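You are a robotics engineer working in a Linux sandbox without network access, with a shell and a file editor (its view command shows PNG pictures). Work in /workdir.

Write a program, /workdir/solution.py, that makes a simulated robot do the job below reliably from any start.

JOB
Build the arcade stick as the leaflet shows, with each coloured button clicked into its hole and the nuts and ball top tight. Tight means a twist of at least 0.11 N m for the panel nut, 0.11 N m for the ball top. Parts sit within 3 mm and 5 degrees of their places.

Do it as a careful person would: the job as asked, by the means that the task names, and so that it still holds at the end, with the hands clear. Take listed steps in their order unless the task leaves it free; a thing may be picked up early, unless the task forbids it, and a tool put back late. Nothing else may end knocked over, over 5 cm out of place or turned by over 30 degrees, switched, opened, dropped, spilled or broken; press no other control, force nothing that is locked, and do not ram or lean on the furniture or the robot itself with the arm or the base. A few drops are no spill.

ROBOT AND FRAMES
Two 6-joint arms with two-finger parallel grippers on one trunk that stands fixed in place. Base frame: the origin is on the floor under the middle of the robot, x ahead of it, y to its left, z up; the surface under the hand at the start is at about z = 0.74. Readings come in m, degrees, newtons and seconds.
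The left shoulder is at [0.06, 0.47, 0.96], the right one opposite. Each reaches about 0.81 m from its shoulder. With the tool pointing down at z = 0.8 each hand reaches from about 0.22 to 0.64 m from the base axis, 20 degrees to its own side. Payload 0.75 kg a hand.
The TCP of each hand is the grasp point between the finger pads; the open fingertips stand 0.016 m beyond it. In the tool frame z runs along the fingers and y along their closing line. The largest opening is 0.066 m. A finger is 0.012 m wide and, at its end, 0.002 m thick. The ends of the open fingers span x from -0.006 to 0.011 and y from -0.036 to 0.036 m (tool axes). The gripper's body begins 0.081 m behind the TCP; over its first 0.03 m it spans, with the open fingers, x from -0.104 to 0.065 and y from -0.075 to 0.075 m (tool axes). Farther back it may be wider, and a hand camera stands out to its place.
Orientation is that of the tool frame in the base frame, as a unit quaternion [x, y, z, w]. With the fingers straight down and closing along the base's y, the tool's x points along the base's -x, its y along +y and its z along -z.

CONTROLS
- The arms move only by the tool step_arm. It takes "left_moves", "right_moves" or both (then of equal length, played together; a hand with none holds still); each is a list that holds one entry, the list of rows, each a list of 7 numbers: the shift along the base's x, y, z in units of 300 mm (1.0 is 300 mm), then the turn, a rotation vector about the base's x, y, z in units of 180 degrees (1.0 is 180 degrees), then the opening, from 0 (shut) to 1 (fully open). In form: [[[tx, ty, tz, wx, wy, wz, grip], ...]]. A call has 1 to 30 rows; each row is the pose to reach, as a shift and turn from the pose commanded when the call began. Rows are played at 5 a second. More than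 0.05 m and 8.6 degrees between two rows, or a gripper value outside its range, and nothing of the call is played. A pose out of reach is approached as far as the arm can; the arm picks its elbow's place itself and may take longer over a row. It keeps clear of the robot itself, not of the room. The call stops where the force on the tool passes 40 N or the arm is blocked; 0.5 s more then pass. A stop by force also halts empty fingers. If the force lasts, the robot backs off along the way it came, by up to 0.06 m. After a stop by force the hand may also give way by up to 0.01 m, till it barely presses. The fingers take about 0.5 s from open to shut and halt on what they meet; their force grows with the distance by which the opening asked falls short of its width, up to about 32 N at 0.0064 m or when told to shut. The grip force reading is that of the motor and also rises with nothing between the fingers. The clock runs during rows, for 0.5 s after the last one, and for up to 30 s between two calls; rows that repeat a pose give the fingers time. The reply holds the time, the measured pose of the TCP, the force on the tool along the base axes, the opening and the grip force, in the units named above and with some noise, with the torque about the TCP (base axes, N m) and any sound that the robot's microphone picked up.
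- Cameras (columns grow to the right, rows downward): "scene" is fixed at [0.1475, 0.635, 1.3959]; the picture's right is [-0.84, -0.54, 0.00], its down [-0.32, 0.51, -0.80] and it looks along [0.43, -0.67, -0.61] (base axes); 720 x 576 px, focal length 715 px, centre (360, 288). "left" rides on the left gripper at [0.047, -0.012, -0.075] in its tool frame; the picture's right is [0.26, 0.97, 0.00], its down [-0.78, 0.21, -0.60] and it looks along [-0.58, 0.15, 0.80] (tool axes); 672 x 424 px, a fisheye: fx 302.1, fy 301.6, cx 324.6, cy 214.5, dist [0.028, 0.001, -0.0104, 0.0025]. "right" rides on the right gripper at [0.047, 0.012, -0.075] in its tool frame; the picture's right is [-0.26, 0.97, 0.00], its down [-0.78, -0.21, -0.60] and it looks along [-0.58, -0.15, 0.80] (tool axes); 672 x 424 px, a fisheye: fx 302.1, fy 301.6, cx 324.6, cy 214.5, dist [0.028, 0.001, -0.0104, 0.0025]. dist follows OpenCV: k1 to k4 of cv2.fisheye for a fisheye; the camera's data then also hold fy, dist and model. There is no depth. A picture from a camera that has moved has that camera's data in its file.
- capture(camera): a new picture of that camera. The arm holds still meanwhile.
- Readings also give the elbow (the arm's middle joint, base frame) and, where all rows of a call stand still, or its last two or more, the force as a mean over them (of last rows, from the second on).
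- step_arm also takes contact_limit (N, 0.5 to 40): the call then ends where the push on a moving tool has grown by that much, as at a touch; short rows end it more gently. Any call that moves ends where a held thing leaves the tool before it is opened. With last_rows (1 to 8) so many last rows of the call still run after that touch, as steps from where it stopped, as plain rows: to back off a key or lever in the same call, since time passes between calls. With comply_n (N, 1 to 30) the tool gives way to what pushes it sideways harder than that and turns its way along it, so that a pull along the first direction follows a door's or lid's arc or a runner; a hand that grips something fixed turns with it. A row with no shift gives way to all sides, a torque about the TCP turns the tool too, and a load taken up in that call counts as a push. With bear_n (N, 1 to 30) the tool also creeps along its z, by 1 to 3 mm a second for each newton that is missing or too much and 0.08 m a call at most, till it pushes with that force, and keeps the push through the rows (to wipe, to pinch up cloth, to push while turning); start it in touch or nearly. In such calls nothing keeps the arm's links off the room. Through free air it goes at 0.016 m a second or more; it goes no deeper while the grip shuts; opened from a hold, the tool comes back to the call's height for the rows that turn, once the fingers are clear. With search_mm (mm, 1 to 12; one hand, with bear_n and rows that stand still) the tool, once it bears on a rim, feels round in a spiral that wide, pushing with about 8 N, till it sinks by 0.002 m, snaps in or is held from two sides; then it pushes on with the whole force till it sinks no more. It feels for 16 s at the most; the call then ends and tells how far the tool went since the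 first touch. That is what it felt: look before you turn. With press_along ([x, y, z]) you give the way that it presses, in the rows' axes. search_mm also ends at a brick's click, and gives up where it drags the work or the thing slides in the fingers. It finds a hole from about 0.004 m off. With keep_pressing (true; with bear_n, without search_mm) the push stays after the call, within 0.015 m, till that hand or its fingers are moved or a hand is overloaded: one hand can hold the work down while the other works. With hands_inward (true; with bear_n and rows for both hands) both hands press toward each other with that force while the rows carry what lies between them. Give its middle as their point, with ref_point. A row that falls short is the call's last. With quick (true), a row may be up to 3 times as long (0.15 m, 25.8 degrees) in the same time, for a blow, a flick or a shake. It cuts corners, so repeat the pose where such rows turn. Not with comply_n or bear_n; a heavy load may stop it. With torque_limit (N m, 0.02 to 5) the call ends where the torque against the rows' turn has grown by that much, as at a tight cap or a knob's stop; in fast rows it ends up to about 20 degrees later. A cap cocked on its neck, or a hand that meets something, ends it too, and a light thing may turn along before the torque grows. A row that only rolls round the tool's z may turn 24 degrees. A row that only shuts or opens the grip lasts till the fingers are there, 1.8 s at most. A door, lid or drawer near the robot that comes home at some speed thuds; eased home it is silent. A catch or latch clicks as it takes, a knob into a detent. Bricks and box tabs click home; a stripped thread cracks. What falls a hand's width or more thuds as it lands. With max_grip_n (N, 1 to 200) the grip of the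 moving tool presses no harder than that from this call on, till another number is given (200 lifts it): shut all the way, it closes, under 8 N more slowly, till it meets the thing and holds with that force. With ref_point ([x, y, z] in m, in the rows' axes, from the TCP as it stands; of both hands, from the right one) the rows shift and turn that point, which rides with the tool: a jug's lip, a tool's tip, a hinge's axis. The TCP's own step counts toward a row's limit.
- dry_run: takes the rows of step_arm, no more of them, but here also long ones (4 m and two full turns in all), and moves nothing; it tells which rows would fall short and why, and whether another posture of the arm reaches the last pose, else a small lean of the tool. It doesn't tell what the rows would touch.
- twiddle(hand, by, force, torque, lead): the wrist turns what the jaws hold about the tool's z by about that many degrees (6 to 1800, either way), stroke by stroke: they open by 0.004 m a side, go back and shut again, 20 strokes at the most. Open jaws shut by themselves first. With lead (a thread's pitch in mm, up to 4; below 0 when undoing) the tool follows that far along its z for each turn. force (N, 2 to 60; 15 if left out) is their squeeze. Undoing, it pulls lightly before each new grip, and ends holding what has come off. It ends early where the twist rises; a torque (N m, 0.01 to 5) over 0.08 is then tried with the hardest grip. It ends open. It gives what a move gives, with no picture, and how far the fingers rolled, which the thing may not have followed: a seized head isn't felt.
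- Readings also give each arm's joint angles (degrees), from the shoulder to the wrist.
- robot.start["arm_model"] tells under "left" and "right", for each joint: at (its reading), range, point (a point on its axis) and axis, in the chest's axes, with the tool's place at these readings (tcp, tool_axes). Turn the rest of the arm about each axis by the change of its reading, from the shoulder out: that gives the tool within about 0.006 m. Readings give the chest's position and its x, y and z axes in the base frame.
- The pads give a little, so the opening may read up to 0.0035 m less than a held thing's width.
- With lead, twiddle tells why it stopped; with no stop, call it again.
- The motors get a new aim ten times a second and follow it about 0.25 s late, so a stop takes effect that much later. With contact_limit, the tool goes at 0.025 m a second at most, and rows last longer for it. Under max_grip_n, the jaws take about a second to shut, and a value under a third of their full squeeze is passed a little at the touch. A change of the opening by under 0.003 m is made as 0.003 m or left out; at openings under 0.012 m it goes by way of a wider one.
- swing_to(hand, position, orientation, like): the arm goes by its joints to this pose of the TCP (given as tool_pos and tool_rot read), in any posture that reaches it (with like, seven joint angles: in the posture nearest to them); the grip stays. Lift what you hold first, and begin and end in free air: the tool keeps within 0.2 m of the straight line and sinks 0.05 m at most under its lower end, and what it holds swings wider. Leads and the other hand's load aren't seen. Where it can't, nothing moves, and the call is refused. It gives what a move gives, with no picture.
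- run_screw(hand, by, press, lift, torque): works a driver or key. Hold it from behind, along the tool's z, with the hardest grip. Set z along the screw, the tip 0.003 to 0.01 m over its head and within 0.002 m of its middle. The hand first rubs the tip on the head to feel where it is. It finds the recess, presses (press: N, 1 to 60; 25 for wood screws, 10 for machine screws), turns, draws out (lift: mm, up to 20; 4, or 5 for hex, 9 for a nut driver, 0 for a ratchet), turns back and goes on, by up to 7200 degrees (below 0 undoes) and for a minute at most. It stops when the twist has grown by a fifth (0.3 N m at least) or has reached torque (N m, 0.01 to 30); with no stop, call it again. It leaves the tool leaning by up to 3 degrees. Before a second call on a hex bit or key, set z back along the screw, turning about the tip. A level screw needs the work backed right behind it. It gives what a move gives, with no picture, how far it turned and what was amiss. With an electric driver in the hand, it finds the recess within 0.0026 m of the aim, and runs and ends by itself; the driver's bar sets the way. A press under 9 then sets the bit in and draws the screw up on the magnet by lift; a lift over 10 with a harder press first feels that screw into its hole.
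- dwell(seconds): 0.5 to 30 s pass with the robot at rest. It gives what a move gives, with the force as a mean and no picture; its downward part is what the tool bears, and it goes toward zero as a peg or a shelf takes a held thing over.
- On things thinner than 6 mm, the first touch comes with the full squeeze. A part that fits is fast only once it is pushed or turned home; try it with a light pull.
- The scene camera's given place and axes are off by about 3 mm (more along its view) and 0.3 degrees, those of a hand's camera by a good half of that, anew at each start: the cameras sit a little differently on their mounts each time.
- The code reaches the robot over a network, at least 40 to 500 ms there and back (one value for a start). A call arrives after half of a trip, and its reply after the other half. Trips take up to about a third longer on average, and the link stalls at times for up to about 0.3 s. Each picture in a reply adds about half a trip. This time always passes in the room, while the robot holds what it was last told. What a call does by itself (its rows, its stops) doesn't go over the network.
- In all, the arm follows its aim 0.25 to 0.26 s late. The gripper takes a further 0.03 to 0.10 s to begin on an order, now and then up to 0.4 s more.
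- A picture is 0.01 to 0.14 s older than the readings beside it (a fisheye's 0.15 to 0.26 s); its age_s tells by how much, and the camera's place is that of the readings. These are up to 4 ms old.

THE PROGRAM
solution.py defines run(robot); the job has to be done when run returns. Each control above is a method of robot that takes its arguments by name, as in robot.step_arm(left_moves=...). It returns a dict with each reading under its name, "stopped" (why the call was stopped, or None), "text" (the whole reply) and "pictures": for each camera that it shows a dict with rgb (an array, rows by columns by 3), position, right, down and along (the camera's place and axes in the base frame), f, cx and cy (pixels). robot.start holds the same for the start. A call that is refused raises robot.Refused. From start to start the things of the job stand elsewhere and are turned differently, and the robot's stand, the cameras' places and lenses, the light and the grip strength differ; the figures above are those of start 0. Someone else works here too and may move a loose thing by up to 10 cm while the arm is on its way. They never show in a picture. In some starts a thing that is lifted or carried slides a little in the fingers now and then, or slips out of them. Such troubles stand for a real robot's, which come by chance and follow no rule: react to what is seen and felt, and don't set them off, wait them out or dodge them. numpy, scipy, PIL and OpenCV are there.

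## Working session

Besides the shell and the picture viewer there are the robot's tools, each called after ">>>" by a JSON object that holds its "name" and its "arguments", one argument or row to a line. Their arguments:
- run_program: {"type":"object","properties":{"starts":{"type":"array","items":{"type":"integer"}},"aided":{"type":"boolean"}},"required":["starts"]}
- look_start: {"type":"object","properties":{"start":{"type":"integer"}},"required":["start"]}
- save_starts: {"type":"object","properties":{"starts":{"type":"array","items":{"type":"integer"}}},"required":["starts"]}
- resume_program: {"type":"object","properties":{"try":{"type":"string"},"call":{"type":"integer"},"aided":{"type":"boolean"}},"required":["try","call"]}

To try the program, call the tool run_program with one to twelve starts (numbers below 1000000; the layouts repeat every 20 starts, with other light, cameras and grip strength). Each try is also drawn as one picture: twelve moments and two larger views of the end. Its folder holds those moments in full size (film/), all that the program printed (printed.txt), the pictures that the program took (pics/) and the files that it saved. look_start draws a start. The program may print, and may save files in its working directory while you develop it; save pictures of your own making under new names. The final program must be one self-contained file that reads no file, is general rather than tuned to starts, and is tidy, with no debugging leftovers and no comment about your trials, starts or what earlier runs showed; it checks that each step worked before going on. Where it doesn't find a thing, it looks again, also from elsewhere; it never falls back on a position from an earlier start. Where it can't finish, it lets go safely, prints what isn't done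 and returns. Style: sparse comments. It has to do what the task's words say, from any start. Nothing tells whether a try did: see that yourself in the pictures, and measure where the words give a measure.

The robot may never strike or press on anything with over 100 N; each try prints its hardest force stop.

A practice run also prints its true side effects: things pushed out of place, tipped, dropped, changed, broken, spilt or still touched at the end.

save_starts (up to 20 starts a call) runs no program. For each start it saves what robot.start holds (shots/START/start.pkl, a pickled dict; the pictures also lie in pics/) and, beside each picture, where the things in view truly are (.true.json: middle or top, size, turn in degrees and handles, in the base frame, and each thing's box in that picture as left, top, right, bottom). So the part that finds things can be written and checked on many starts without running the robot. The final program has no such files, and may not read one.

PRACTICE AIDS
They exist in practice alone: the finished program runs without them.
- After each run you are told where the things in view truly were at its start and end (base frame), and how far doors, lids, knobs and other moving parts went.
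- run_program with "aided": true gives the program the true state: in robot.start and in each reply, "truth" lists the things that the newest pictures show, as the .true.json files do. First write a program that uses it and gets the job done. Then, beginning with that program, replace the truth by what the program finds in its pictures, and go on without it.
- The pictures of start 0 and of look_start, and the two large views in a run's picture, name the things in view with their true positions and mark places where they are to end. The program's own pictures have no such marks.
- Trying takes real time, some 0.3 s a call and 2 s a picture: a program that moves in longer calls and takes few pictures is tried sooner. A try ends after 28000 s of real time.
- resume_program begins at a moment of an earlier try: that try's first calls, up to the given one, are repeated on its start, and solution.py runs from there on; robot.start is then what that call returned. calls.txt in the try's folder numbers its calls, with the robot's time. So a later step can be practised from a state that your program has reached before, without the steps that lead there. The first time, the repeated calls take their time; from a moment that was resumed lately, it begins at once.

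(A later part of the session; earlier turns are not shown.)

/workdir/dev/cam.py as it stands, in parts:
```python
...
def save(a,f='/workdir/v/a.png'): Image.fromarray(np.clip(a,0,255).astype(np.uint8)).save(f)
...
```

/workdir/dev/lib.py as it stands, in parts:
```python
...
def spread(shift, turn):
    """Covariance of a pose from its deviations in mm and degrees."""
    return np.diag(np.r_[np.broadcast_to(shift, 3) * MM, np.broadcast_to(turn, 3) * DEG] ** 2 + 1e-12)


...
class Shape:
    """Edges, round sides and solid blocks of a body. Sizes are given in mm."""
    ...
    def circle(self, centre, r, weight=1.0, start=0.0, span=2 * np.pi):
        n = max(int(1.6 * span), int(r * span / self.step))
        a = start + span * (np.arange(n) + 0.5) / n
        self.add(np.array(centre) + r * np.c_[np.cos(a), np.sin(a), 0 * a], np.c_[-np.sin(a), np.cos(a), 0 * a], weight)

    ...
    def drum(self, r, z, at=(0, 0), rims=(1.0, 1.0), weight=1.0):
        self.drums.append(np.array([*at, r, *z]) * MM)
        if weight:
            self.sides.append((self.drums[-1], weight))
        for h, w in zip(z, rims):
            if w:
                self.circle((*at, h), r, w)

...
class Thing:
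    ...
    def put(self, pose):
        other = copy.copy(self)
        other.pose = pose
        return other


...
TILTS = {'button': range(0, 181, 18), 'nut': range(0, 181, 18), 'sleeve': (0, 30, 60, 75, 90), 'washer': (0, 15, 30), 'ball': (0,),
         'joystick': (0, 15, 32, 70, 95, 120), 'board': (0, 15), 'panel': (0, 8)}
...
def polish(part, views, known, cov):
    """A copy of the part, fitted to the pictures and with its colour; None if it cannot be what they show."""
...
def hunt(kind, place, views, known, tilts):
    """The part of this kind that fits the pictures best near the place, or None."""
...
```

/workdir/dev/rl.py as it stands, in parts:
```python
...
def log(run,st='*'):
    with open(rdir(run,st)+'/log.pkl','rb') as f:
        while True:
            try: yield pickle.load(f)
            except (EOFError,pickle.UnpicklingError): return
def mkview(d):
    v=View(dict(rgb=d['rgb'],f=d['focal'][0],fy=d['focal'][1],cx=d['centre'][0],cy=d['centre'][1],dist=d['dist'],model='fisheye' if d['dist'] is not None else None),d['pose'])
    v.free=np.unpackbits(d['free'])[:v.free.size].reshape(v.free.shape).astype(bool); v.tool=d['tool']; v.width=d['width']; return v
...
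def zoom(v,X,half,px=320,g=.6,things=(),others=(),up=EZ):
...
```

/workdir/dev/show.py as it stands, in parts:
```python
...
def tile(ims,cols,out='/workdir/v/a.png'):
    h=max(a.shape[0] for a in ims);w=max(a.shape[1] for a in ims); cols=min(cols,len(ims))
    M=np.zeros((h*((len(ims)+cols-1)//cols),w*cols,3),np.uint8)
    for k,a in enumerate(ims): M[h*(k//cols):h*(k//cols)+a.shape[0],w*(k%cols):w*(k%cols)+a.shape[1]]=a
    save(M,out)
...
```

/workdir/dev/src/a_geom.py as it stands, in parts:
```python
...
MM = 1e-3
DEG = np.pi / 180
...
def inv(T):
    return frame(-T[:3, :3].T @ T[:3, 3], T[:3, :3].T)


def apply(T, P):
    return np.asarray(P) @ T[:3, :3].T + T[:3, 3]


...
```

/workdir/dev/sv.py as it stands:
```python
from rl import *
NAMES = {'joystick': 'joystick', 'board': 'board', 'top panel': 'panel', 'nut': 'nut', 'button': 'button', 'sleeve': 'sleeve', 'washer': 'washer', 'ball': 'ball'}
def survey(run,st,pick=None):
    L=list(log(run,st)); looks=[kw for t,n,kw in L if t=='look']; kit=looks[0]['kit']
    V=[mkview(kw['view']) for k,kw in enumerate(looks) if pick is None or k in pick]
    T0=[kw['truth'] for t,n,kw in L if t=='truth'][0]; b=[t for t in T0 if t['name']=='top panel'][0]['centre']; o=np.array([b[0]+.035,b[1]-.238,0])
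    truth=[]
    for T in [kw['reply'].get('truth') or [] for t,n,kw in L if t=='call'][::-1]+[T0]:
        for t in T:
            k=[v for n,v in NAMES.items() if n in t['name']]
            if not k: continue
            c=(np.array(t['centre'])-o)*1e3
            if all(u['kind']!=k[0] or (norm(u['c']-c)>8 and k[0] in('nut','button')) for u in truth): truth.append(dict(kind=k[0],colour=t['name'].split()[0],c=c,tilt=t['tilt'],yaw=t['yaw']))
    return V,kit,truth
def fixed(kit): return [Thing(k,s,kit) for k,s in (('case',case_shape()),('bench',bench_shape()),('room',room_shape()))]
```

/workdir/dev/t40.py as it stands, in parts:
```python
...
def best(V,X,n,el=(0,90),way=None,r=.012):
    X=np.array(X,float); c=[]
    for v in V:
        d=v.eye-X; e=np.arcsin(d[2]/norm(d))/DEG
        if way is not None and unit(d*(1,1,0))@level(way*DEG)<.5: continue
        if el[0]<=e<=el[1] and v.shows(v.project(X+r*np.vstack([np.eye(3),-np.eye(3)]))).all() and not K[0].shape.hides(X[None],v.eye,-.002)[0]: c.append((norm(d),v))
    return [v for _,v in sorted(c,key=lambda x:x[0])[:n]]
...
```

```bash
        arm.sink((pose @ inv(arm.grasp))[2, 3] - MM, 2 * MM, 2 * MM)
        self.release(arm)
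        upright = part.tilt < 15 * DEG
        part.pose = pose
        if not (upright and self.refit(part, [self.look(arm)], spread((3, 3, 0.3), (0.3, 0.3, 3)), 0.4)):
            self.forget(part)
            views = self.inspect(part.middle, 0.14 + part.size)
            self.accept(recognise([part.kind], part.middle, views, self.obstacles(), True), 0.45)

    def restage(self, part, goal):
        """Moves the part to where it is easier to take: upright if that can be done, else onto its side. False if neither can."""
        things = self.obstacles(part)
        spins = range(0, 360, 30) if part.kind in SPINS else (0,)
        upright = [rot(EZ * a * DEG) @ goal[:3, :3] for a in spins]
        tilt = np.clip(part.tilt, 85 * DEG, 100 * DEG)
        lying = [rot(EZ * a * DEG) @ rot(EY * tilt) for a in range(0, 360, 45)] * (part.tilt > 45 * DEG)
        for turns in (upright, lying):
            options = []
            for pose in self.spots(part, turns):
                first = plan(self.arms, part, pose, things)
                after = goal if turns is upright else next(self.spots(part, upright))
                second = first and plan(self.arms, part.put(pose), after, things, turns is upright and part.kind in SCREWED)
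                if first and (second or turns is upright and part.tilt > 20 * DEG):
                    options.append((first[0] + (second[0] if second else 10), first, pose))
            if options:
                _, (_, arm, grip), pose = min(options, key=lambda o: o[0])
                note('stage', part, arm, grip, pose)
                self.pick(part, arm, grip)
                self.set_down(arm, pose)
                return True
        return False

    def make_room(self, part):
        """Sets aside a loose part that stands close to this one."""
        for other in sorted((p for p in self.parts if not p.fitted and p is not part), key=lambda p: norm(p.middle - part.middle))[:3]:
            for pose in self.spots(other, [np.eye(3)]):
                choice = norm(pose[:3, 3] - part.middle) > 0.08 and plan(self.arms, other, pose, self.obstacles(other))
                if choice:
                    self.pick(other, *choice[1:])
                    self.set_down(choice[1], pose)
                    return
        raise Trouble(f'the {part.name} cannot be taken')

    def fetch(self, slot, goal):
        """Takes a part for the slot, in a grip that suits its goal; returns the arm."""
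        for _ in range(7):
            if sum(p.name == slot.name for p in self.parts) < NEEDED[slot.name]:
                self.search(slot.name, self.lost_at)
            loose = sorted((p for p in self.parts if p.name == slot.name and not p.fitted), key=lambda p: (p.tilt > 20 * DEG, norm(p.at - goal[:3, 3])))
            if not loose:
                raise Trouble(f'no {slot.name} is in sight')
            for part in loose:
                choice = part.tilt < 20 * DEG and plan(self.arms, part, goal, self.obstacles(part), part.kind in SCREWED)
                if choice:
                    note('plan', part, *choice)
                    self.pick(part, *choice[1:])
                    return choice[1]
            if not any(self.restage(part, goal) for part in loose):
                self.make_room(loose[0])
        raise Trouble(f'the {slot.name} cannot be brought to its place')

    def seat(self, arm, goal):
        """Lowers the held part into its close fit, a little aside each time that it catches; returns its goal as it is turned."""
        part, blocked = arm.held, 0
        lift, mouth, within, points = (np.array(x) * MM for x in SEATS[part.kind])
        goal = shifted(self.spun(arm, shifted(goal, lift * EZ)), -lift * EZ)
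        if part.kind in SCREWED:
            goal = self.turnable(arm, goal, lift)[0]
        self.travel(arm, shifted(goal @ inv(arm.grasp), (mouth + (0.048 if part.kind == 'panel' else 0.014)) * EZ))
        self.check_grasp(arm)
        if part.kind == 'panel':
            arm.move(shifted(goal @ inv(arm.grasp), (mouth + 0.007) * EZ), 0.04)
            self.check_grasp(arm)
        for k in range(18):
            aim = shifted(goal, 0.4 * MM * np.sqrt(max(blocked - 1, 0)) * level(2.4 * blocked))
            arm.settle(shifted(aim @ inv(arm.grasp), (mouth + 2 * MM) * EZ), within, apply(arm.grasp, points), 8)
            self.check_grasp(arm)
            off = norm((apply(part.pose, points) - apply(aim, points))[:, :2], axis=1).max()
            note('seat', k, 'off %.2f' % (off * 1e3), mmdeg(gap(part.pose, goal)))
            if off > 1.5 * within and k % 3 < 2:
                continue
            z = (goal @ inv(arm.grasp))[2, 3] + lift
            if part.kind in SCREWED:
                arm.sink(z - 2 * MM, 2 * MM, 2 * MM)
                if self.start_thread(arm, goal):
                    return goal
            elif arm.sink(z - MM, step=3 * MM) < min(0.5 * (mouth - lift), 8 * MM):
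                return goal
            note('blocked', mmdeg(gap(part.pose, goal)))
            blocked += 1
        raise Trouble(f'the {part.name} does not go into its place')

    def turnable(self, arm, goal, lift):
        """The poses, 5 degrees apart, through which the held part can be turned clockwise around its goal."""
        def free(k):
            T = shifted(goal @ frame(R=rot(EZ * k * 5 * DEG)) @ inv(arm.grasp), lift * EZ)
            return strain(arm, T) < np.inf and arm.room(T) > 3 * DEG and clearance(arm, [T], arm.width + 6 * MM, self.obstacles(arm.held)) > 0
        before, after = (len(list(itertools.takewhile(free, range(s, 7 * s, s)))) for s in (1, -1))
        return [goal @ frame(R=rot(EZ * k * 5 * DEG)) for k in range(before, -after - 1, -1)]

    def start_thread(self, arm, goal):
        """Turns the part, which rests on its thread, a first bit; a ball has to bear a light pull after that."""
        part = arm.held
        lift = part.at[2] - goal[2, 3]
        note('rests', mmdeg(gap(part.pose, goal)))
        poses = [shifted(g, lift * EZ) @ inv(arm.grasp) for g in self.turnable(arm, goal, lift)]
        poses = poses[int(np.argmin([norm(gap(T, arm.pose)[3:]) for T in poses])):]
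        arm.follow([arm.joints(T) for T in poses], free=False)
        note('turned', len(poses), mmdeg(gap(arm.pose, poses[-1])), arm.force)
        if part.kind != 'ball':
            return True
        z = arm.at[2]
        arm.move(shifted(arm.pose, 6 * MM * EZ), 0.02, free=False)
        note('pull', (arm.at[2] - z) * 1e3, arm.force)
        if arm.at[2] - z > 3.5 * MM:
            arm.move(shifted(arm.pose, 0.01 * EZ))
            arm.move(shifted(goal @ inv(arm.grasp), (lift + 0.015) * EZ))
            return False
        arm.move(poses[-1], 0.02, free=False)
        return True

    def height(self, arm, part, goal, free=True):
        """How far above its home the part stands, seen from where the hand is."""
        part.pose = frame((*goal[:2, 3], part.at[2]), goal[:3, :3])
        if not self.refit(part, [self.look(arm, free)], spread((0.4, 0.4, 3), (1, 1, 0.5))):
            raise Trouble(f'the {part.name} is not seen at its place')
        part.pose = frame((*goal[:2, 3], part.at[2]), goal[:3, :3])
        return part.at[2] - goal[2, 3]

    def screw(self, part, goal):
        """Turns the part down stroke by stroke till it is home and the pads slip on it."""
        arm, run = sweep(self.arms, part.put(goal), self.obstacles(part))
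        width, stroke = run[0].width + 9 * MM, (len(run) - 1) / 72
        note('sweep', arm.name, len(run), angle(run[0].pose[:3, 2], -EZ) / DEG)
        self.travel(arm, shifted(frame(part.at) @ run[-1].pose, 0.03 * EZ), width)
        self.look(arm)
        arm.move(frame(part.at) @ run[-1].pose, 0.04)
        heights, twists, trim, turns, tight = [(0, self.height(arm, part, goal))], [], np.zeros(3), 0, 0
        while turns < 14:
            poses = [frame(part.at) @ grip.pose for grip in run]
            path = [arm.joints(shifted(T, trim)) for T in poses]
            arm.follow(path[::-1][1:], width, rest=False, free=False, wait=True)
            miss = poses[0][:3, 3] - arm.at
            trim = np.clip(trim + miss * (0.8 if len(twists) < 2 else 0.4), -8 * MM, 8 * MM)
            if not twists and norm(miss) > 1.5 * MM and norm(trim) < 0.9 * norm(miss):
                arm.follow(path[1:], rest=False, free=False)
                continue
            arm.jaws(0, SQUEEZE[part.kind], 1)
            if arm.width < 0.7 * run[0].width:
                raise Trouble(f'the {part.name} is not on its thread')
            arm.follow(path[1:], rest=False, free=False)
            turns += stroke
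            twists.append(arm.torque[2] + 0.15 * gap(arm.pose, poses[-1])[5] / DEG)
            tight = (tight + 1) * (twists[-1] > np.median(twists[:int(4 / stroke)]) + 0.13)
            note('stroke', '%.2f' % turns, miss * 1e3, mmdeg(gap(arm.pose, poses[-1])), arm.force, '%.2f' % twists[-1], tight)
            if turns < heights[-1][0] + 0.9 and tight != 3:
                continue
            arm.jaws(width, rows=1)
            heights.append((turns, self.height(arm, part, goal, False)))
            note('height', turns, heights[-1][1] * 1e3)
            earlier = [h for t, h in heights if t < turns - 1.7]
            stalled = bool(earlier) and earlier[-1] - heights[-1][1] < 0.7 * MM
            if stalled or tight >= 3 and heights[-1][1] < 1.5 * MM:
                break
        arm.jaws(width, rows=1)
        arm.move(arm.within_reach(shifted(arm.pose, 0.035 * EZ)), 0.05, free=False)
        if heights[-1][1] > 2 * MM:
            raise Trouble(f'the {part.name} does not screw down')

    def press(self, part, goal):
        """Pushes a button home with shut fingers."""
        poses = [shifted(part.pose, 0.011 * EZ) @ grip.pose for group in grips('button') for grip in group[::3]]
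        choices = [(*easiest(arm, poses, 0, self.obstacles(part)), arm) for arm in self.arms]
        _, k, arm = min(choices, key=lambda c: c[0] + 0.5 * (norm(c[2].at - part.at) > 0.15))
        if k is None:
            raise Trouble(f'no hand can press the {part.name}')
        self.travel(arm, shifted(poses[k], 0.012 * EZ), 0)
        self.look(arm)
        arm.settle(shifted(poses[k], 2 * MM * EZ), 1.2 * MM, [PAD], 3)
        arm.heard, before = '', arm.force[2]
        for _ in range(20):
            arm.send([arm.nudged(np.r_[-3 * MM * s * EZ, 0, 0, 0]) for s in (0.5, 1, 1)])
            note('press', (arm.at - poses[k][:3, 3]) * 1e3, arm.force, arm.heard)
            if 'snap' in arm.heard or arm.force[2] - before > 25:
                break
        arm.move(shifted(poses[k], 0.015 * EZ), 0.05, free=False)
        arm.jaws(0.045)
        if self.height(arm, part, goal) > (2.5 if 'snap' in arm.heard else 1) * MM:
            raise Trouble(f'the {part.name} does not click in')

    def find_shaft(self):
        joystick = self.steps[0][0].part
        views = self.inspect(apply(joystick.pose, 0.07 * EZ), 0.14)
        if not self.refit(joystick, views, spread((1.5, 1.5, 0.3), (0.5, 0.5, 0)), 0.2):
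            raise Trouble('the shaft is not seen')
        note('shaft', joystick)

    def sits(self, part, slot, views):
        """Whether the pictures show the part in its slot; a button or a threaded part may still stand high."""
        goal = self.goal(slot)
        if not self.refit(part, views, spread((1.5, 1.5, 3), 1.5)):
            return False
        high = SEATS[part.kind][1] * MM if part.kind in SCREWED + ('button',) else 2.5 * MM
        off = gap(part.pose, goal)
        twist = wrap(off[5], np.pi if part.kind == 'joystick' else 2 * np.pi) * (part.kind in SPINS)
        note('sits', mmdeg(off))
        return norm(off[:2]) < 2.5 * MM and off[2] < high and part.tilt < 6 * DEG and abs(twist) < 3 * DEG

    def fill(self, slot):
        if slot.part and not self.sits(slot.part, slot, self.inspect(slot.part.middle, 0.15 + 0.4 * slot.part.size)):
            self.forget(slot.part)
            slot.part = None
        if not slot.part:
            if slot.kind in ('sleeve', 'ball'):
                self.find_shaft()
            lift = SEATS[slot.kind][0] * MM
            arm = self.fetch(slot, shifted(self.goal(slot), lift * EZ))
            goal = self.seat(arm, self.goal(slot))
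            slot.part = arm.held
            self.release(arm)
            slot.part.pose = shifted(goal, lift * EZ * (slot.kind in SCREWED + ('button',)))
            if not self.sits(slot.part, slot, [self.look(arm)]):
                raise Trouble(f'the {slot.name} does not sit right')
        if slot.kind in SCREWED:
            self.screw(slot.part, self.goal(slot))
        elif slot.kind == 'button':
            self.press(slot.part, self.goal(slot))
        slot.part.fitted = slot.done = True
        if slot.kind not in ('joystick', 'board'):
            self.pushed()

    def free_hands(self):
        """Sets down what a hand still holds, and forgets what it has lost."""
        for arm in self.arms:
            part = arm.held
            if part and arm.width > 3 * MM:
                for pose in self.spots(part, [part.pose[:3, :3] if part.tilt > 20 * DEG else rot(EZ * heading(part.pose[:3, 0]))]):
                    try:
                        self.set_down(arm, pose)
                    except Trouble as trouble:
                        print(trouble)
                    if not arm.held or arm.width < 3 * MM:
                        break
            if arm.held:
                self.forget(part)
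                self.release(arm)

    def build(self):
        for step in self.steps:
            for slot in step * 6:
                if not slot.done:
                    note('SLOT', self, slot)
                    try:
                        self.fill(slot)
                    except Trouble as trouble:
                        note('TROUBLE', trouble)
                        print(trouble)
                        self.free_hands()
            if not all(slot.done for slot in step):
                return
E
cat > common.py <<'E'

CELL = []
def K(p): return apply(inv(CELL[0].bench.pose), p) * 1e3
def tell(p): return f'{p.name} {K(p.middle).round(1)} t{p.tilt / DEG:.0f} s{getattr(p, "share", 0):.2f}'
def state(c):
    arms = [{k: v for k, v in vars(a).items() if k not in ('robot', 'held', 'reply')} for a in c.arms]
    parts = [{k: v for k, v in vars(p).items() if k != 'shape'} for p in c.parts]
    slots = [(c.parts.index(s.part) if s.part else None, s.done) for st in c.steps for s in st]
    return len(Spy.calls), c.bench.pose, c.case.pose, arms, parts, slots, c.lost_at
def restore(robot):
    import base64, zlib
    n, kit, case, arms, parts, slots, lost = _pickle.loads(zlib.decompress(base64.b64decode(CK)))
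    Spy.calls += [0] * n; c = object.__new__(Job); c.robot = robot; CELL.append(c); c.lost_at = lost; c.steps = steps()
    c.case, c.bench, c.room, c.tray = (Thing(k, s, kit) for k, s in (('case', case_shape()), ('bench', bench_shape()), ('room', room_shape()), ('tray', tray_shape()))); c.case.pose = case
    c.parts = []
    for p in parts: t = Thing(p['kind'], SHAPES[p['kind']], None); vars(t).update(p); c.parts.append(t)
    for s, (k, done) in zip([s for st in c.steps for s in st], slots): s.part, s.done = None if k is None else c.parts[k], done
    c.arms = c.left, c.right = object.__new__(Arm), object.__new__(Arm); r = robot.dwell(seconds=0.5)
    for a, s in zip(c.arms, arms): vars(a).update(s); a.robot = robot; a.held = None; a.read(r)
    return c
T0 = _time.time()
def note(tag, *a):
    if tag == 'look':
        arm, v, f = a
        say('look', arm.name, K(arm.at), *(('innov', mmdeg(-f.d), 'n %d sh %.2f' % (f.count, f.share), 'sd', np.sqrt(np.diag(f.cov))[:3] * 1e3) if f else ()), '' if v.sure else 'BAD')
        w = copy.copy(v)
        if v.sure: w.pose = inv(moved(np.eye(4), f.d, f.pivot)) @ v.pose
        c = CELL[0]
        keep('look', view=w, hand=arm.name, q=arm.q, sure=v.sure, kit=c.bench.pose, case=c.case.pose, parts=[(p.kind, p.pose, p.colour, p.fitted) for p in c.parts])
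    elif tag == 'scene': say('scene', mmdeg(a[1].d), a[1].share); keep('scene', view=a[0])
    elif tag == 'refit':
        p, vs, f = a
        say('  refit', p.kind, *((mmdeg(f.d), 'n %d sh %.2f' % (f.count, f.share), 'sd', mmdeg(np.sqrt(np.diag(f.cov))), '->', K(moved(p.pose, f.d, f.pivot)[:3, 3])) if f else ('none',)))
        if f: keep('refit', kind=p.kind, before=p.pose, pose=moved(p.pose, f.d, f.pivot))
    elif tag == 'at pick': say('  at pick err', mmdeg(gap(a[0].pose, a[1])), a[2])
    elif tag == 'shut': say('  shut width %.1f of %.1f' % (a[0].width * 1e3, a[1].width * 1e3), a[0].reply[a[0].name + '_grasp_force'])
    elif tag == 'sink': say('sink', K(a[0] / 1e3), *a[1:])
    elif tag == 'blob': say('blob', K(a[0]).round(), a[1], ' '.join(f"{p.kind[:3]}:{p.share:.2f}/{p.merit:.0f}/t{p.tilt / DEG:.0f}" for p in a[2] if p))
    elif tag in ('found', 'gone'): say(tag, tell(a[0]))
    elif tag == 'shaft': say(tag, K(apply(a[0].pose, .086 * EZ)), a[0].axis)
    elif tag == 'plan': say('PLAN', tell(a[0]), a[2].name, 'cost %.2f lean %.0f' % (a[1], angle(a[3].pose[:3, 2], -EZ) / DEG))
    elif tag == 'stage': say('STAGE', tell(a[0]), a[1].name, 'lean %.0f' % (angle(a[2].pose[:3, 2], -EZ) / DEG), '->', tell(a[0].put(a[3])))
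    elif tag == 'SLOT':
        say('SLOT', a[1].name, a[1].nominal[:2, 3] * 1e3, 'clock', a[0].robot.clock, 'real %.0f cpu %.0f' % (_time.time() - T0, _time.process_time()))
        _pickle.dump(state(a[0]), open(f'ck_{len(Spy.calls)}.pkl', 'wb'))
    else: say(tag, *a)
E
cat > s2.py <<'E'

def run(robot):
    robot = Spy(robot); c = Job(robot); CELL.append(c); keep('truth', truth=robot.truth)
    c.prepare(); c.search()
    note('SLOT', c, c.steps[0][0]); say('MISSING', c.missing())
    if LEAFLET:
        for y in (130, 60):
            T = frame(c.place(40, y, 950), tool_turn(0, 35 * DEG)); c.travel(c.left, T); c.look(c.left)
LEAFLET = True
E
./mk.sh common.py s2.py; sed -i 's/^def note(\*a): pass/def note(*a): pass/' lib.py; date
```

```text
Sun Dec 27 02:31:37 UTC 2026
```

>>> {"name": "run_program", "arguments": {
  "starts": [17,4],
  "aided": true
}}

```text
start 17: the program ran to its end; ended at 429 s after 151 calls; force stops 0; side effects: none; picture: runs/031_start17/film.png
truly, at the start (base frame, m): encoder board middle [0.35, 0.08, 0.766], turned -90.0 degrees; joystick unit middle [0.224, -0.04, 0.762], turned -94.0 degrees; top panel middle [0.465, 0.228, 0.765], turned 0.0 degrees; shaft sleeve middle [0.328, -0.126, 0.768], turned 160.0 degrees; dust washer middle [0.333, -0.175, 0.761], turned -90.0 degrees; panel nut middle [0.354, -0.382, 0.746], turned -22.0 degrees; panel nut middle [0.405, -0.197, 0.756], turned -7.0 degrees; panel nut middle [0.41, -0.28, 0.756], turned -21.0 degrees; panel nut middle [0.35, -0.236, 0.756], turned -8.0 degrees; blue arcade button middle [0.563, -0.3, 0.765], turned -90.0 degrees; red arcade button middle [0.459, -0.246, 0.765], turned -90.0 degrees; yellow arcade button middle [0.483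, -0.36, 0.755], turned -16.0 degrees; white arcade button middle [0.422, -0.373, 0.755], turned -103.0 degrees; white arcade button middle [0.459, -0.192, 0.765], turned -90.0 degrees; yellow arcade button middle [0.379, -0.116, 0.765], turned 20.0 degrees; blue arcade button middle [0.542, -0.374, 0.755], turned 43.0 degrees
truly, at the end (base frame, m): encoder board middle [0.35, 0.08, 0.766], turned -90.0 degrees; joystick unit middle [0.224, -0.04, 0.762], turned -94.0 degrees; top panel middle [0.465, 0.228, 0.765], turned 0.0 degrees; shaft sleeve middle [0.328, -0.126, 0.768], turned 160.0 degrees; dust washer middle [0.333, -0.175, 0.761], turned -90.0 degrees; panel nut middle [0.354, -0.382, 0.746], turned -22.0 degrees; panel nut middle [0.405, -0.197, 0.756], turned -7.0 degrees; panel nut middle [0.41, -0.28, 0.756], turned -21.0 degrees; panel nut middle [0.35, -0.236, 0.756], turned -8.0 degrees; blue arcade button middle [0.563, -0.3, 0.765], turned -90.0 degrees; red arcade button middle [0.459, -0.246, 0.765], turned -90.0 degrees; yellow arcade button middle [0.483, -0.36, 0.755], turned -16.0 degrees; white arcade button middle [0.422, -0.373, 0.755], turned -103.0 degrees; white arcade button middle [0.459, -0.192, 0.765], turned -90.0 degrees; yellow arcade button middle [0.379, -0.116, 0.765], turned 20.0 degrees; blue arcade button middle [0.542, -0.374, 0.755], turned 43.0 degrees

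start 4: the program ran to its end; ended at 765 s after 301 calls; force stops 0; side effects: none; picture: runs/031_start4/film.png
truly, at the start (base frame, m): encoder board middle [0.4, 0.08, 0.766], turned -90.0 degrees; joystick unit middle [0.311, 0.085, 0.788], turned 103.0 degrees; top panel middle [0.515, 0.228, 0.765], turned 0.0 degrees; shaft sleeve middle [0.408, -0.115, 0.768], turned -48.0 degrees; dust washer middle [0.383, -0.175, 0.761], turned -90.0 degrees; panel nut middle [0.457, -0.158, 0.756], turned -86.0 degrees; panel nut middle [0.447, -0.209, 0.756], turned -90.0 degrees; panel nut middle [0.39, -0.309, 0.756], turned -171.0 degrees; panel nut middle [0.447, -0.315, 0.756], turned -90.0 degrees; blue arcade button middle [0.62, -0.396, 0.755], turned -33.0 degrees; red arcade button middle [0.509, -0.246, 0.765], turned -90.0 degrees; yellow arcade button middle [0.531, -0.376, 0.755], turned 159.0 degrees; white arcade button middle [0.563, -0.376, 0.755], turned -67.0 degrees; white arcade button middle [0.445, -0.27, 0.765], turned -157.0 degrees; yellow arcade button middle [0.561, -0.192, 0.765], turned -90.0 degrees; blue arcade button middle [0.613, -0.192, 0.765], turned -90.0 degrees
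truly, at the end (base frame, m): encoder board middle [0.4, 0.08, 0.766], turned -90.0 degrees; joystick unit middle [0.311, 0.085, 0.788], turned 103.0 degrees; top panel middle [0.515, 0.228, 0.765], turned 0.0 degrees; shaft sleeve middle [0.408, -0.115, 0.768], turned -48.0 degrees; dust washer middle [0.383, -0.175, 0.761], turned -90.0 degrees; panel nut middle [0.457, -0.158, 0.756], turned -86.0 degrees; panel nut middle [0.447, -0.209, 0.756], turned -90.0 degrees; panel nut middle [0.39, -0.309, 0.756], turned -171.0 degrees; panel nut middle [0.447, -0.315, 0.756], turned -90.0 degrees; blue arcade button middle [0.62, -0.396, 0.755], turned -33.0 degrees; red arcade button middle [0.509, -0.246, 0.765], turned -90.0 degrees; yellow arcade button middle [0.531, -0.376, 0.755], turned 159.0 degrees; white arcade button middle [0.563, -0.376, 0.755], turned -67.0 degrees; white arcade button middle [0.445, -0.27, 0.765], turned -157.0 degrees; yellow arcade button middle [0.561, -0.192, 0.765], turned -90.0 degrees; blue arcade button middle [0.613, -0.192, 0.765], turned -90.0 degrees
```

```bash
cd /workdir/dev; for s in 17 4; do echo == $s; grep -E "found|gone|MISSING|SLOT|scene|BAD|>>" /workdir/runs/031_start$s/out.txt | cut -c1-150; done; grep -A200 "found" /workdir/runs/031_start4/out.txt | grep -E "blob|found" | tail -48 | cut -c1-130
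```

```text
== 17
110 scene [-0.1   0.06  0.9  -0.06 -0.41  0.01] 0.6089135385532506
110 found board [-149.4   90.1  765.6] t0 s0.67
110 found panel [-35.2 238.6 765.6] t0 s0.77
110 found washer [-167.1 -165.1  760.8] t0 s0.71
110 found yellow button [-120.7 -106.1  764.6] t0 s0.71
110 found yellow button [ -17.  -350.7  754.7] t0 s0.70
110 found blue button [  42.8 -365.1  753.8] t0 s0.69
110 found ball [-165.3 -297.6  764.3] t0 s0.65
110 found nut [ -95.  -187.4  756.6] t0 s0.69
110 found red button [ -40.8 -236.4  764.7] t0 s0.69
110 found white button [ -77.  -364.1  754.8] t0 s0.61
110 found red button [  11.  -290.6  765.3] t0 s0.68
110 found nut [ -89.7 -270.4  756.2] t0 s0.70
110 found sleeve [-172.1 -116.1  766.6] t0 s0.60
110 found nut [-150.2 -226.2  756.6] t0 s0.73
110 found blue button [  63.4 -290.7  764.6] t0 s0.68
121 found joystick [-276.6  -29.3  761.3] t90 s0.53
132 found white button [ -41.  -182.2  765.6] t0 s0.68
143 found nut [-145.8 -372.9  746.2] t0 s0.53
143 SLOT joystick [ 2. 70.] clock 407.2 real 169 cpu 60
143 MISSING []
== 4
111 scene [ 0.04  0.07 -0.6   0.3  -0.18 -0.01] 0.6521456653031987
111 found board [-149.8   90.2  766. ] t0 s0.64
111 found panel [-36.  237.7 764.9] t0 s0.78
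111 found washer [-167.3 -165.2  761.1] t0 s0.72
111 found white button [-105.4 -260.4  765.2] t0 s0.74
111 found nut [ -93.  -148.1  756.1] t0 s0.55
111 found nut [-103.  -199.   755.8] t0 s0.64
111 found nut [-160.1 -299.4  755.9] t0 s0.63
111 found red button [ -41.  -236.5  764.7] t0 s0.69
111 found red button [  11.1 -289.9  765.2] t0 s0.69
111 found yellow button [  10.9 -181.9  765.8] t0 s0.71
111 found sleeve [-142.4 -105.1  767.1] t0 s0.67
111 found nut [-103.  -305.7  756.4] t0 s0.63
111 found blue button [  63.6 -182.3  764.5] t0 s0.63
121 found joystick [-239.4   95.4  789.1] t13 s0.63
126 look right [  37.17 -361.9   832.13] innov [-0.66 -0.49  0.39 -0.09 -0.03 -0.01] n 50 sh 0.89 sd [1.21 0.63 1.27] BAD
133 found blue button [  70.9 -386.4  754.5] t178 s0.65
144 found ball [-154.3 -367.2  754.9] t0 s0.60
184 look right [-204.28 -484.67  916.82] innov [-0.23 -0.2  -0.17 -0.06  0.02  0.07] n 42 sh 0.92 sd [1.28 1.46 1.77] BAD
187 look right [-265.81 -478.02  899.51] innov [ 1.5   1.81  2.42  0.57 -0.28 -0.07] n 45 sh 0.95 sd [1.43 1.43 1.7 ] BAD
190 look right [ -62.77 -485.24  914.92] innov [ 0.1   0.63  0.59  0.21 -0.03  0.02] n 52 sh 0.70 sd [1.34 1.43 1.73] BAD
193 look right [-126.73 -480.46  898.03] innov [-0.29 -0.75 -0.11 -0.05 -0.09  0.11] n 55 sh 0.90 sd [1.47 1.34 1.61] BAD
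196 look right [  75.91 -486.57  916.04] innov [-0.22 -0.41 -0.28 -0.08  0.11 -0.02] n 59 sh 0.83 sd [1.27 1.42 1.72] BAD
231 look left [-95.41 350.86 898.61] innov [-0.28  0.49 -0.02  0.12  0.05  0.22] n 50 sh 0.90 sd [1.49 0.93 1.5 ] BAD
240 scene [ 0.03  0.07 -0.57  0.3  -0.18 -0.  ] 0.6607399889965574
288 look left [ 79.88 304.65 821.83] innov [-0.31  0.36  0.04  0.07  0.02 -0.05] n 47 sh 0.87 sd [1.02 1.05 1.39] BAD
295 SLOT joystick [ 2. 70.] clock 752.1 real 316 cpu 99
295 MISSING ['button']
240 blob [ -57. -254.  767.] white 
240 blob [-162. -320.  762.] white but:0.18/-19/t4
240 blob [-153. -107.  762.] white but:0.11/-34/t2
240 blob [-207. -332.  752.] white but:0.18/-31/t8
240 blob [-276. -161.  752.] white but:0.11/-40/t2
240 blob [-276. -236.  752.] white but:0.18/-25/t5
240 blob [ 15. 232. 778.] white but:0.29/-10/t3
240 blob [ -12. -311.  767.] white but:0.25/-17/t2
240 blob [-300.   85.  752.] white but:0.12/-38/t1
240 blob [-276. -200.  752.] white but:0.12/-38/t1
240 blob [-54. 226. 778.] white but:0.23/-16/t2
240 blob [-159.  313.  762.] white but:0.22/-26/t5
240 blob [ 78. 166. 778.] white but:0.16/-37/t5
240 blob [-189. -164.  762.] white but:0.22/-12/t3
240 blob [-279.  172.  752.] white but:0.11/-36/t2
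240 blob [ 12. 268. 778.] white but:0.17/-28/t1
240 blob [-117. -317.  762.] white but:0.23/-20/t4
240 blob [-300.    1.  752.] white but:0.10/-47/t2
240 blob [-117. -212.  762.] white but:0.26/-14/t5
240 blob [-222.   58.  752.] white but:0.13/-42/t1
240 blob [  51. -122.  762.] white but:0.12/-42/t2
240 blob [  66. -113.  812.] white but:0.13/-36/t1
240 blob [ -99. -167.  762.] white but:0.23/-19/t3
240 blob [-51. 316. 762.] white but:0.15/-43/t1
240 blob [-291.   34.  752.] white but:0.13/-40/t2
240 blob [  36. -200.  767.] white but:0.21/-25/t3
240 blob [-276. -524.  752.] white but:0.12/-27/t3
240 blob [-108.  244.  778.] blue but:0.13/-48/t2
240 blob [ 78. 235. 778.] white but:0.10/-33/t4
240 blob [ -69. -314.  762.] white but:0.13/-50/t6
240 blob [-261.   70.  752.] white but:0.20/-6/t0
240 blob [ 51. 265. 778.] white but:0.25/-18/t2
240 blob [ 54. 226. 778.] white but:0.23/-22/t7
240 blob [ -12. -368.  752.] yellow but:0.43/17/t73
240 blob [-237.  139.  752.] white but:0.31/-3/t84
240 blob [-219.  310.  752.] white but:0.32/-1/t118
240 blob [-219.  271.  752.] white but:0.32/-2/t116
240 blob [135. 316. 752.] white but:0.31/-2/t90
240 blob [-219.  229.  752.] white but:0.29/-8/t71
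240 blob [-219.  -62.  752.] white but:0.28/-9/t77
240 blob [-84. 115. 762.] white but:0.29/-4/t142
240 blob [-117. -281.  762.] white but:0.49/22/t11
240 blob [ -84. -113.  762.] white but:0.25/-16/t10
250 blob [ -18. -366.  757.] yellow but:0.43/24/t84
262 blob [-216.  295.  749.] white but:0.19/-41/t50
273 blob [-217.  283.  749.] white but:0.19/-39/t96
285 blob [-221.  133.  748.] white but:0.25/-16/t88
295 blob [118. 323. 744.] white but:0.29/-7/t89
```

```bash
cd /workdir/dev; cat > t66.py <<'E'
from sv import *
L=[(n,kw) for t,n,kw in log(31,4) if t=='look']; kit=L[0][1]['kit']; F=fixed(kit)
V=[mkview(kw['view']) for n,kw in L if 240<n<=250 or 121<n<=133]
X=apply(kit,np.array([-19,-366,755])*MM)
p=hunt('button',X,V[3:],F,TILTS['button']); print(p.share,p.tilt/DEG)
w=hunt('button',X+(.032,0,0),V[3:],F+[p],(0,)); print(w.share,w.tilt/DEG,apply(inv(kit),w.middle))
ims=[zoom(v,X+(.012,0,0),.04,420,.9) for v in V[3:]]+[zoom(v,X+(.012,0,0),.04,420,.9,[p,w]) for v in V[3:]]
tile(ims,3)
V=[mkview(kw['view']) for n,kw in L[-2:]]; save(np.vstack([cv2.resize(v.rgb[:330,60:620],None,fx=2,fy=2,interpolation=cv2.INTER_CUBIC) for v in V]),'/workdir/v/b.png')
E
python3 t66.py
```

```text
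0.45883781736590795 85.05117685066838
0.6966638719220273 0.6147915663601392 [ 0.01 -0.37  0.76]
```

View /workdir/v/a.png

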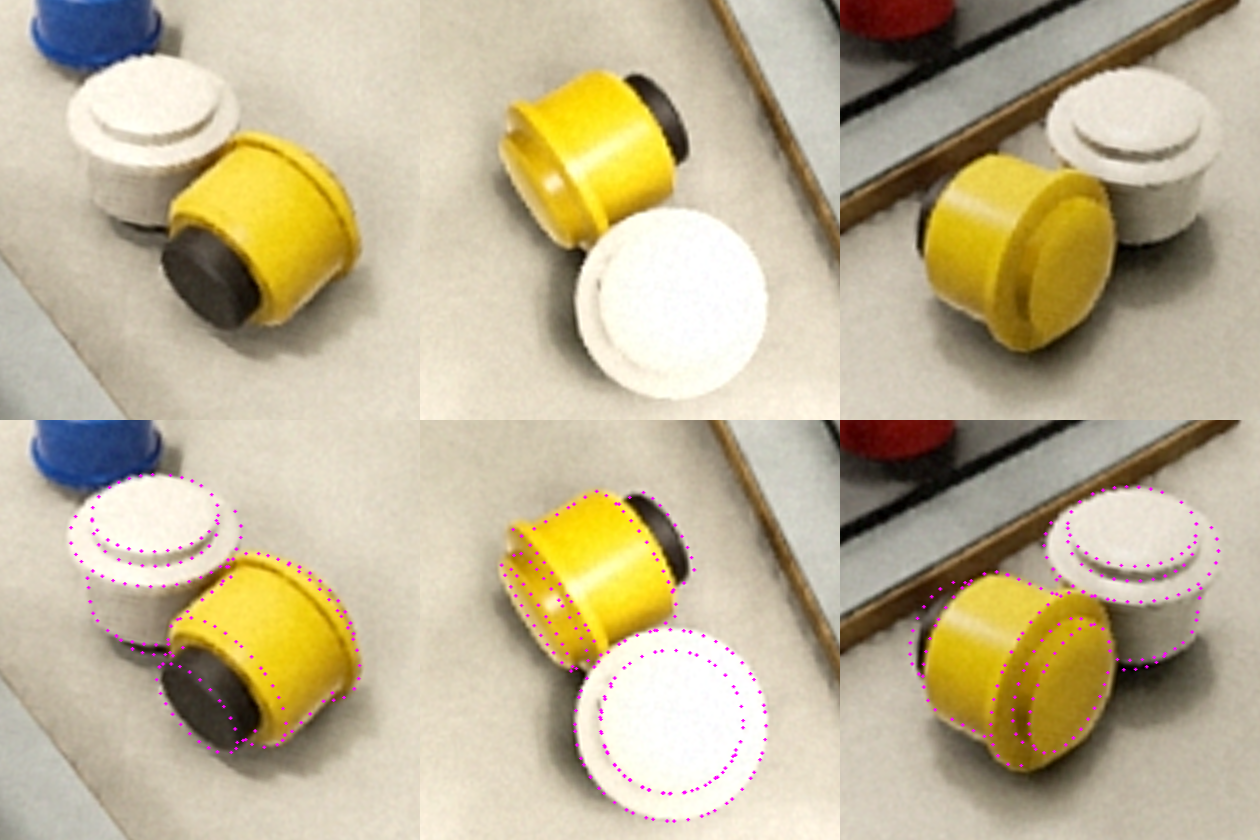

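View /workdir/v/b.png

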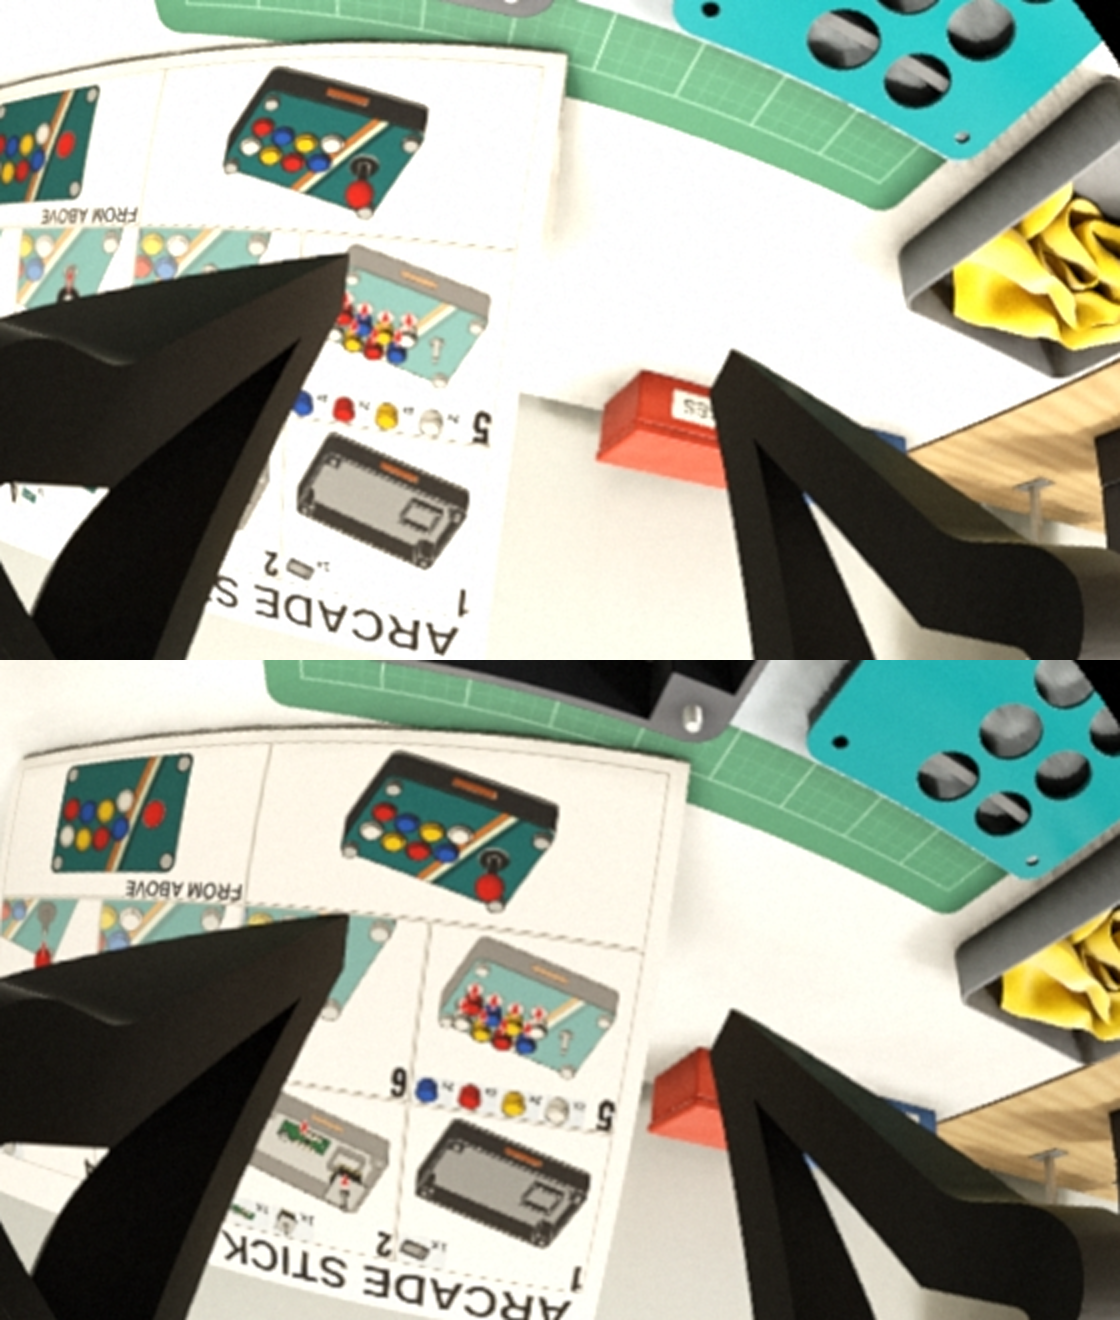

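```bash
cd /workdir/dev; cat > t67.py <<'E'
from sv import *
import lib
L=[(n,kw) for t,n,kw in log(31,4) if t=='look']; kit=L[0][1]['kit']; F=fixed(kit)
V=[mkview(kw['view']) for n,kw in L if 240<n<=250 or 121<n<=133]
X=apply(kit,np.array([-19,-366,755])*MM)
p=hunt('button',X,V[3:],F,TILTS['button']); w=hunt('button',X+(.032,0,0),V[3:],F+[p],(0,)); b=hunt('button',X+(.089,-.02,0),V[:3],F,(180,))
def mk(a):
    rb,zb,z0,rc,zc,r,zf,zt,rf,rk,zk=a
    s=Shape(); s.drum(rb,(z0,zb),rims=(0.7,0),weight=.7); s.circle((0,0,zb-.35),rb,1.0)
    s.drum(rc,(zb,zc),rims=(.4,0),weight=0); s.drum(r,(zc,zf),rims=(.6,0)); s.drum(rf-.15,(zf,zt),rims=(0,0),weight=0); s.circle((0,0,(zf+zt)/2),rf); s.drum(rk,(zt,zk),rims=(.5,.4),weight=.5); return s
def score(a):
    s=mk(a); out=[]
    for t,W,o in ((p,V[3:],[w]),(w,V[3:],[p]),(b,V[:3],[])):
        u=t.put(t.pose); u.shape=s; u=polish(u,W,F+o,spread(2,3)); out.append(u.share)
    return np.array(out)
a=np.array([9.6,6,0,13.3,7.5,14.3,24.2,26,16.65,12.1,29.5]); best=score(a); print(best)
for step in (.6,.3,.3):
    for k in (0,1,2,3,4,5,8,9,10):
        for sg in (1,-1):
            c=a.copy(); c[k]+=sg*step; s=score(c)
            if s.sum()>best.sum()+.003: a,best=c,s; break
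    print(a,best)
s=mk(a); T=[]
for t,W,o in ((p,V[3:],[w]),(w,V[3:],[p])):
    u=t.put(t.pose); u.shape=s; T.append(polish(u,W,F+o,spread(2,3))); print(T[-1].tilt/DEG,apply(inv(kit),T[-1].middle)*1e3)
tile([zoom(v,X+(.004,0,0),.03,420,.9,T) for v in V[3:]],3)
E
python3 t67.py
```

```text
[0.49 0.7  0.58]
[ 9.6   6.    0.6  13.3   8.1  14.3  24.2  26.   16.65 12.1  29.5 ] [0.51 0.68 0.62]
[ 9.9   5.7   0.6  13.    8.1  14.6  24.2  26.   16.65 12.1  29.5 ] [0.52 0.69 0.69]
[ 9.9   5.7   0.6  13.    7.8  14.6  24.2  26.   16.65 12.1  29.5 ] [0.53 0.7  0.68]
82.46174781428569 [ -18.9  -367.71  756.28]
1.0000996364650354 [  12.99 -367.32  756.17]
```

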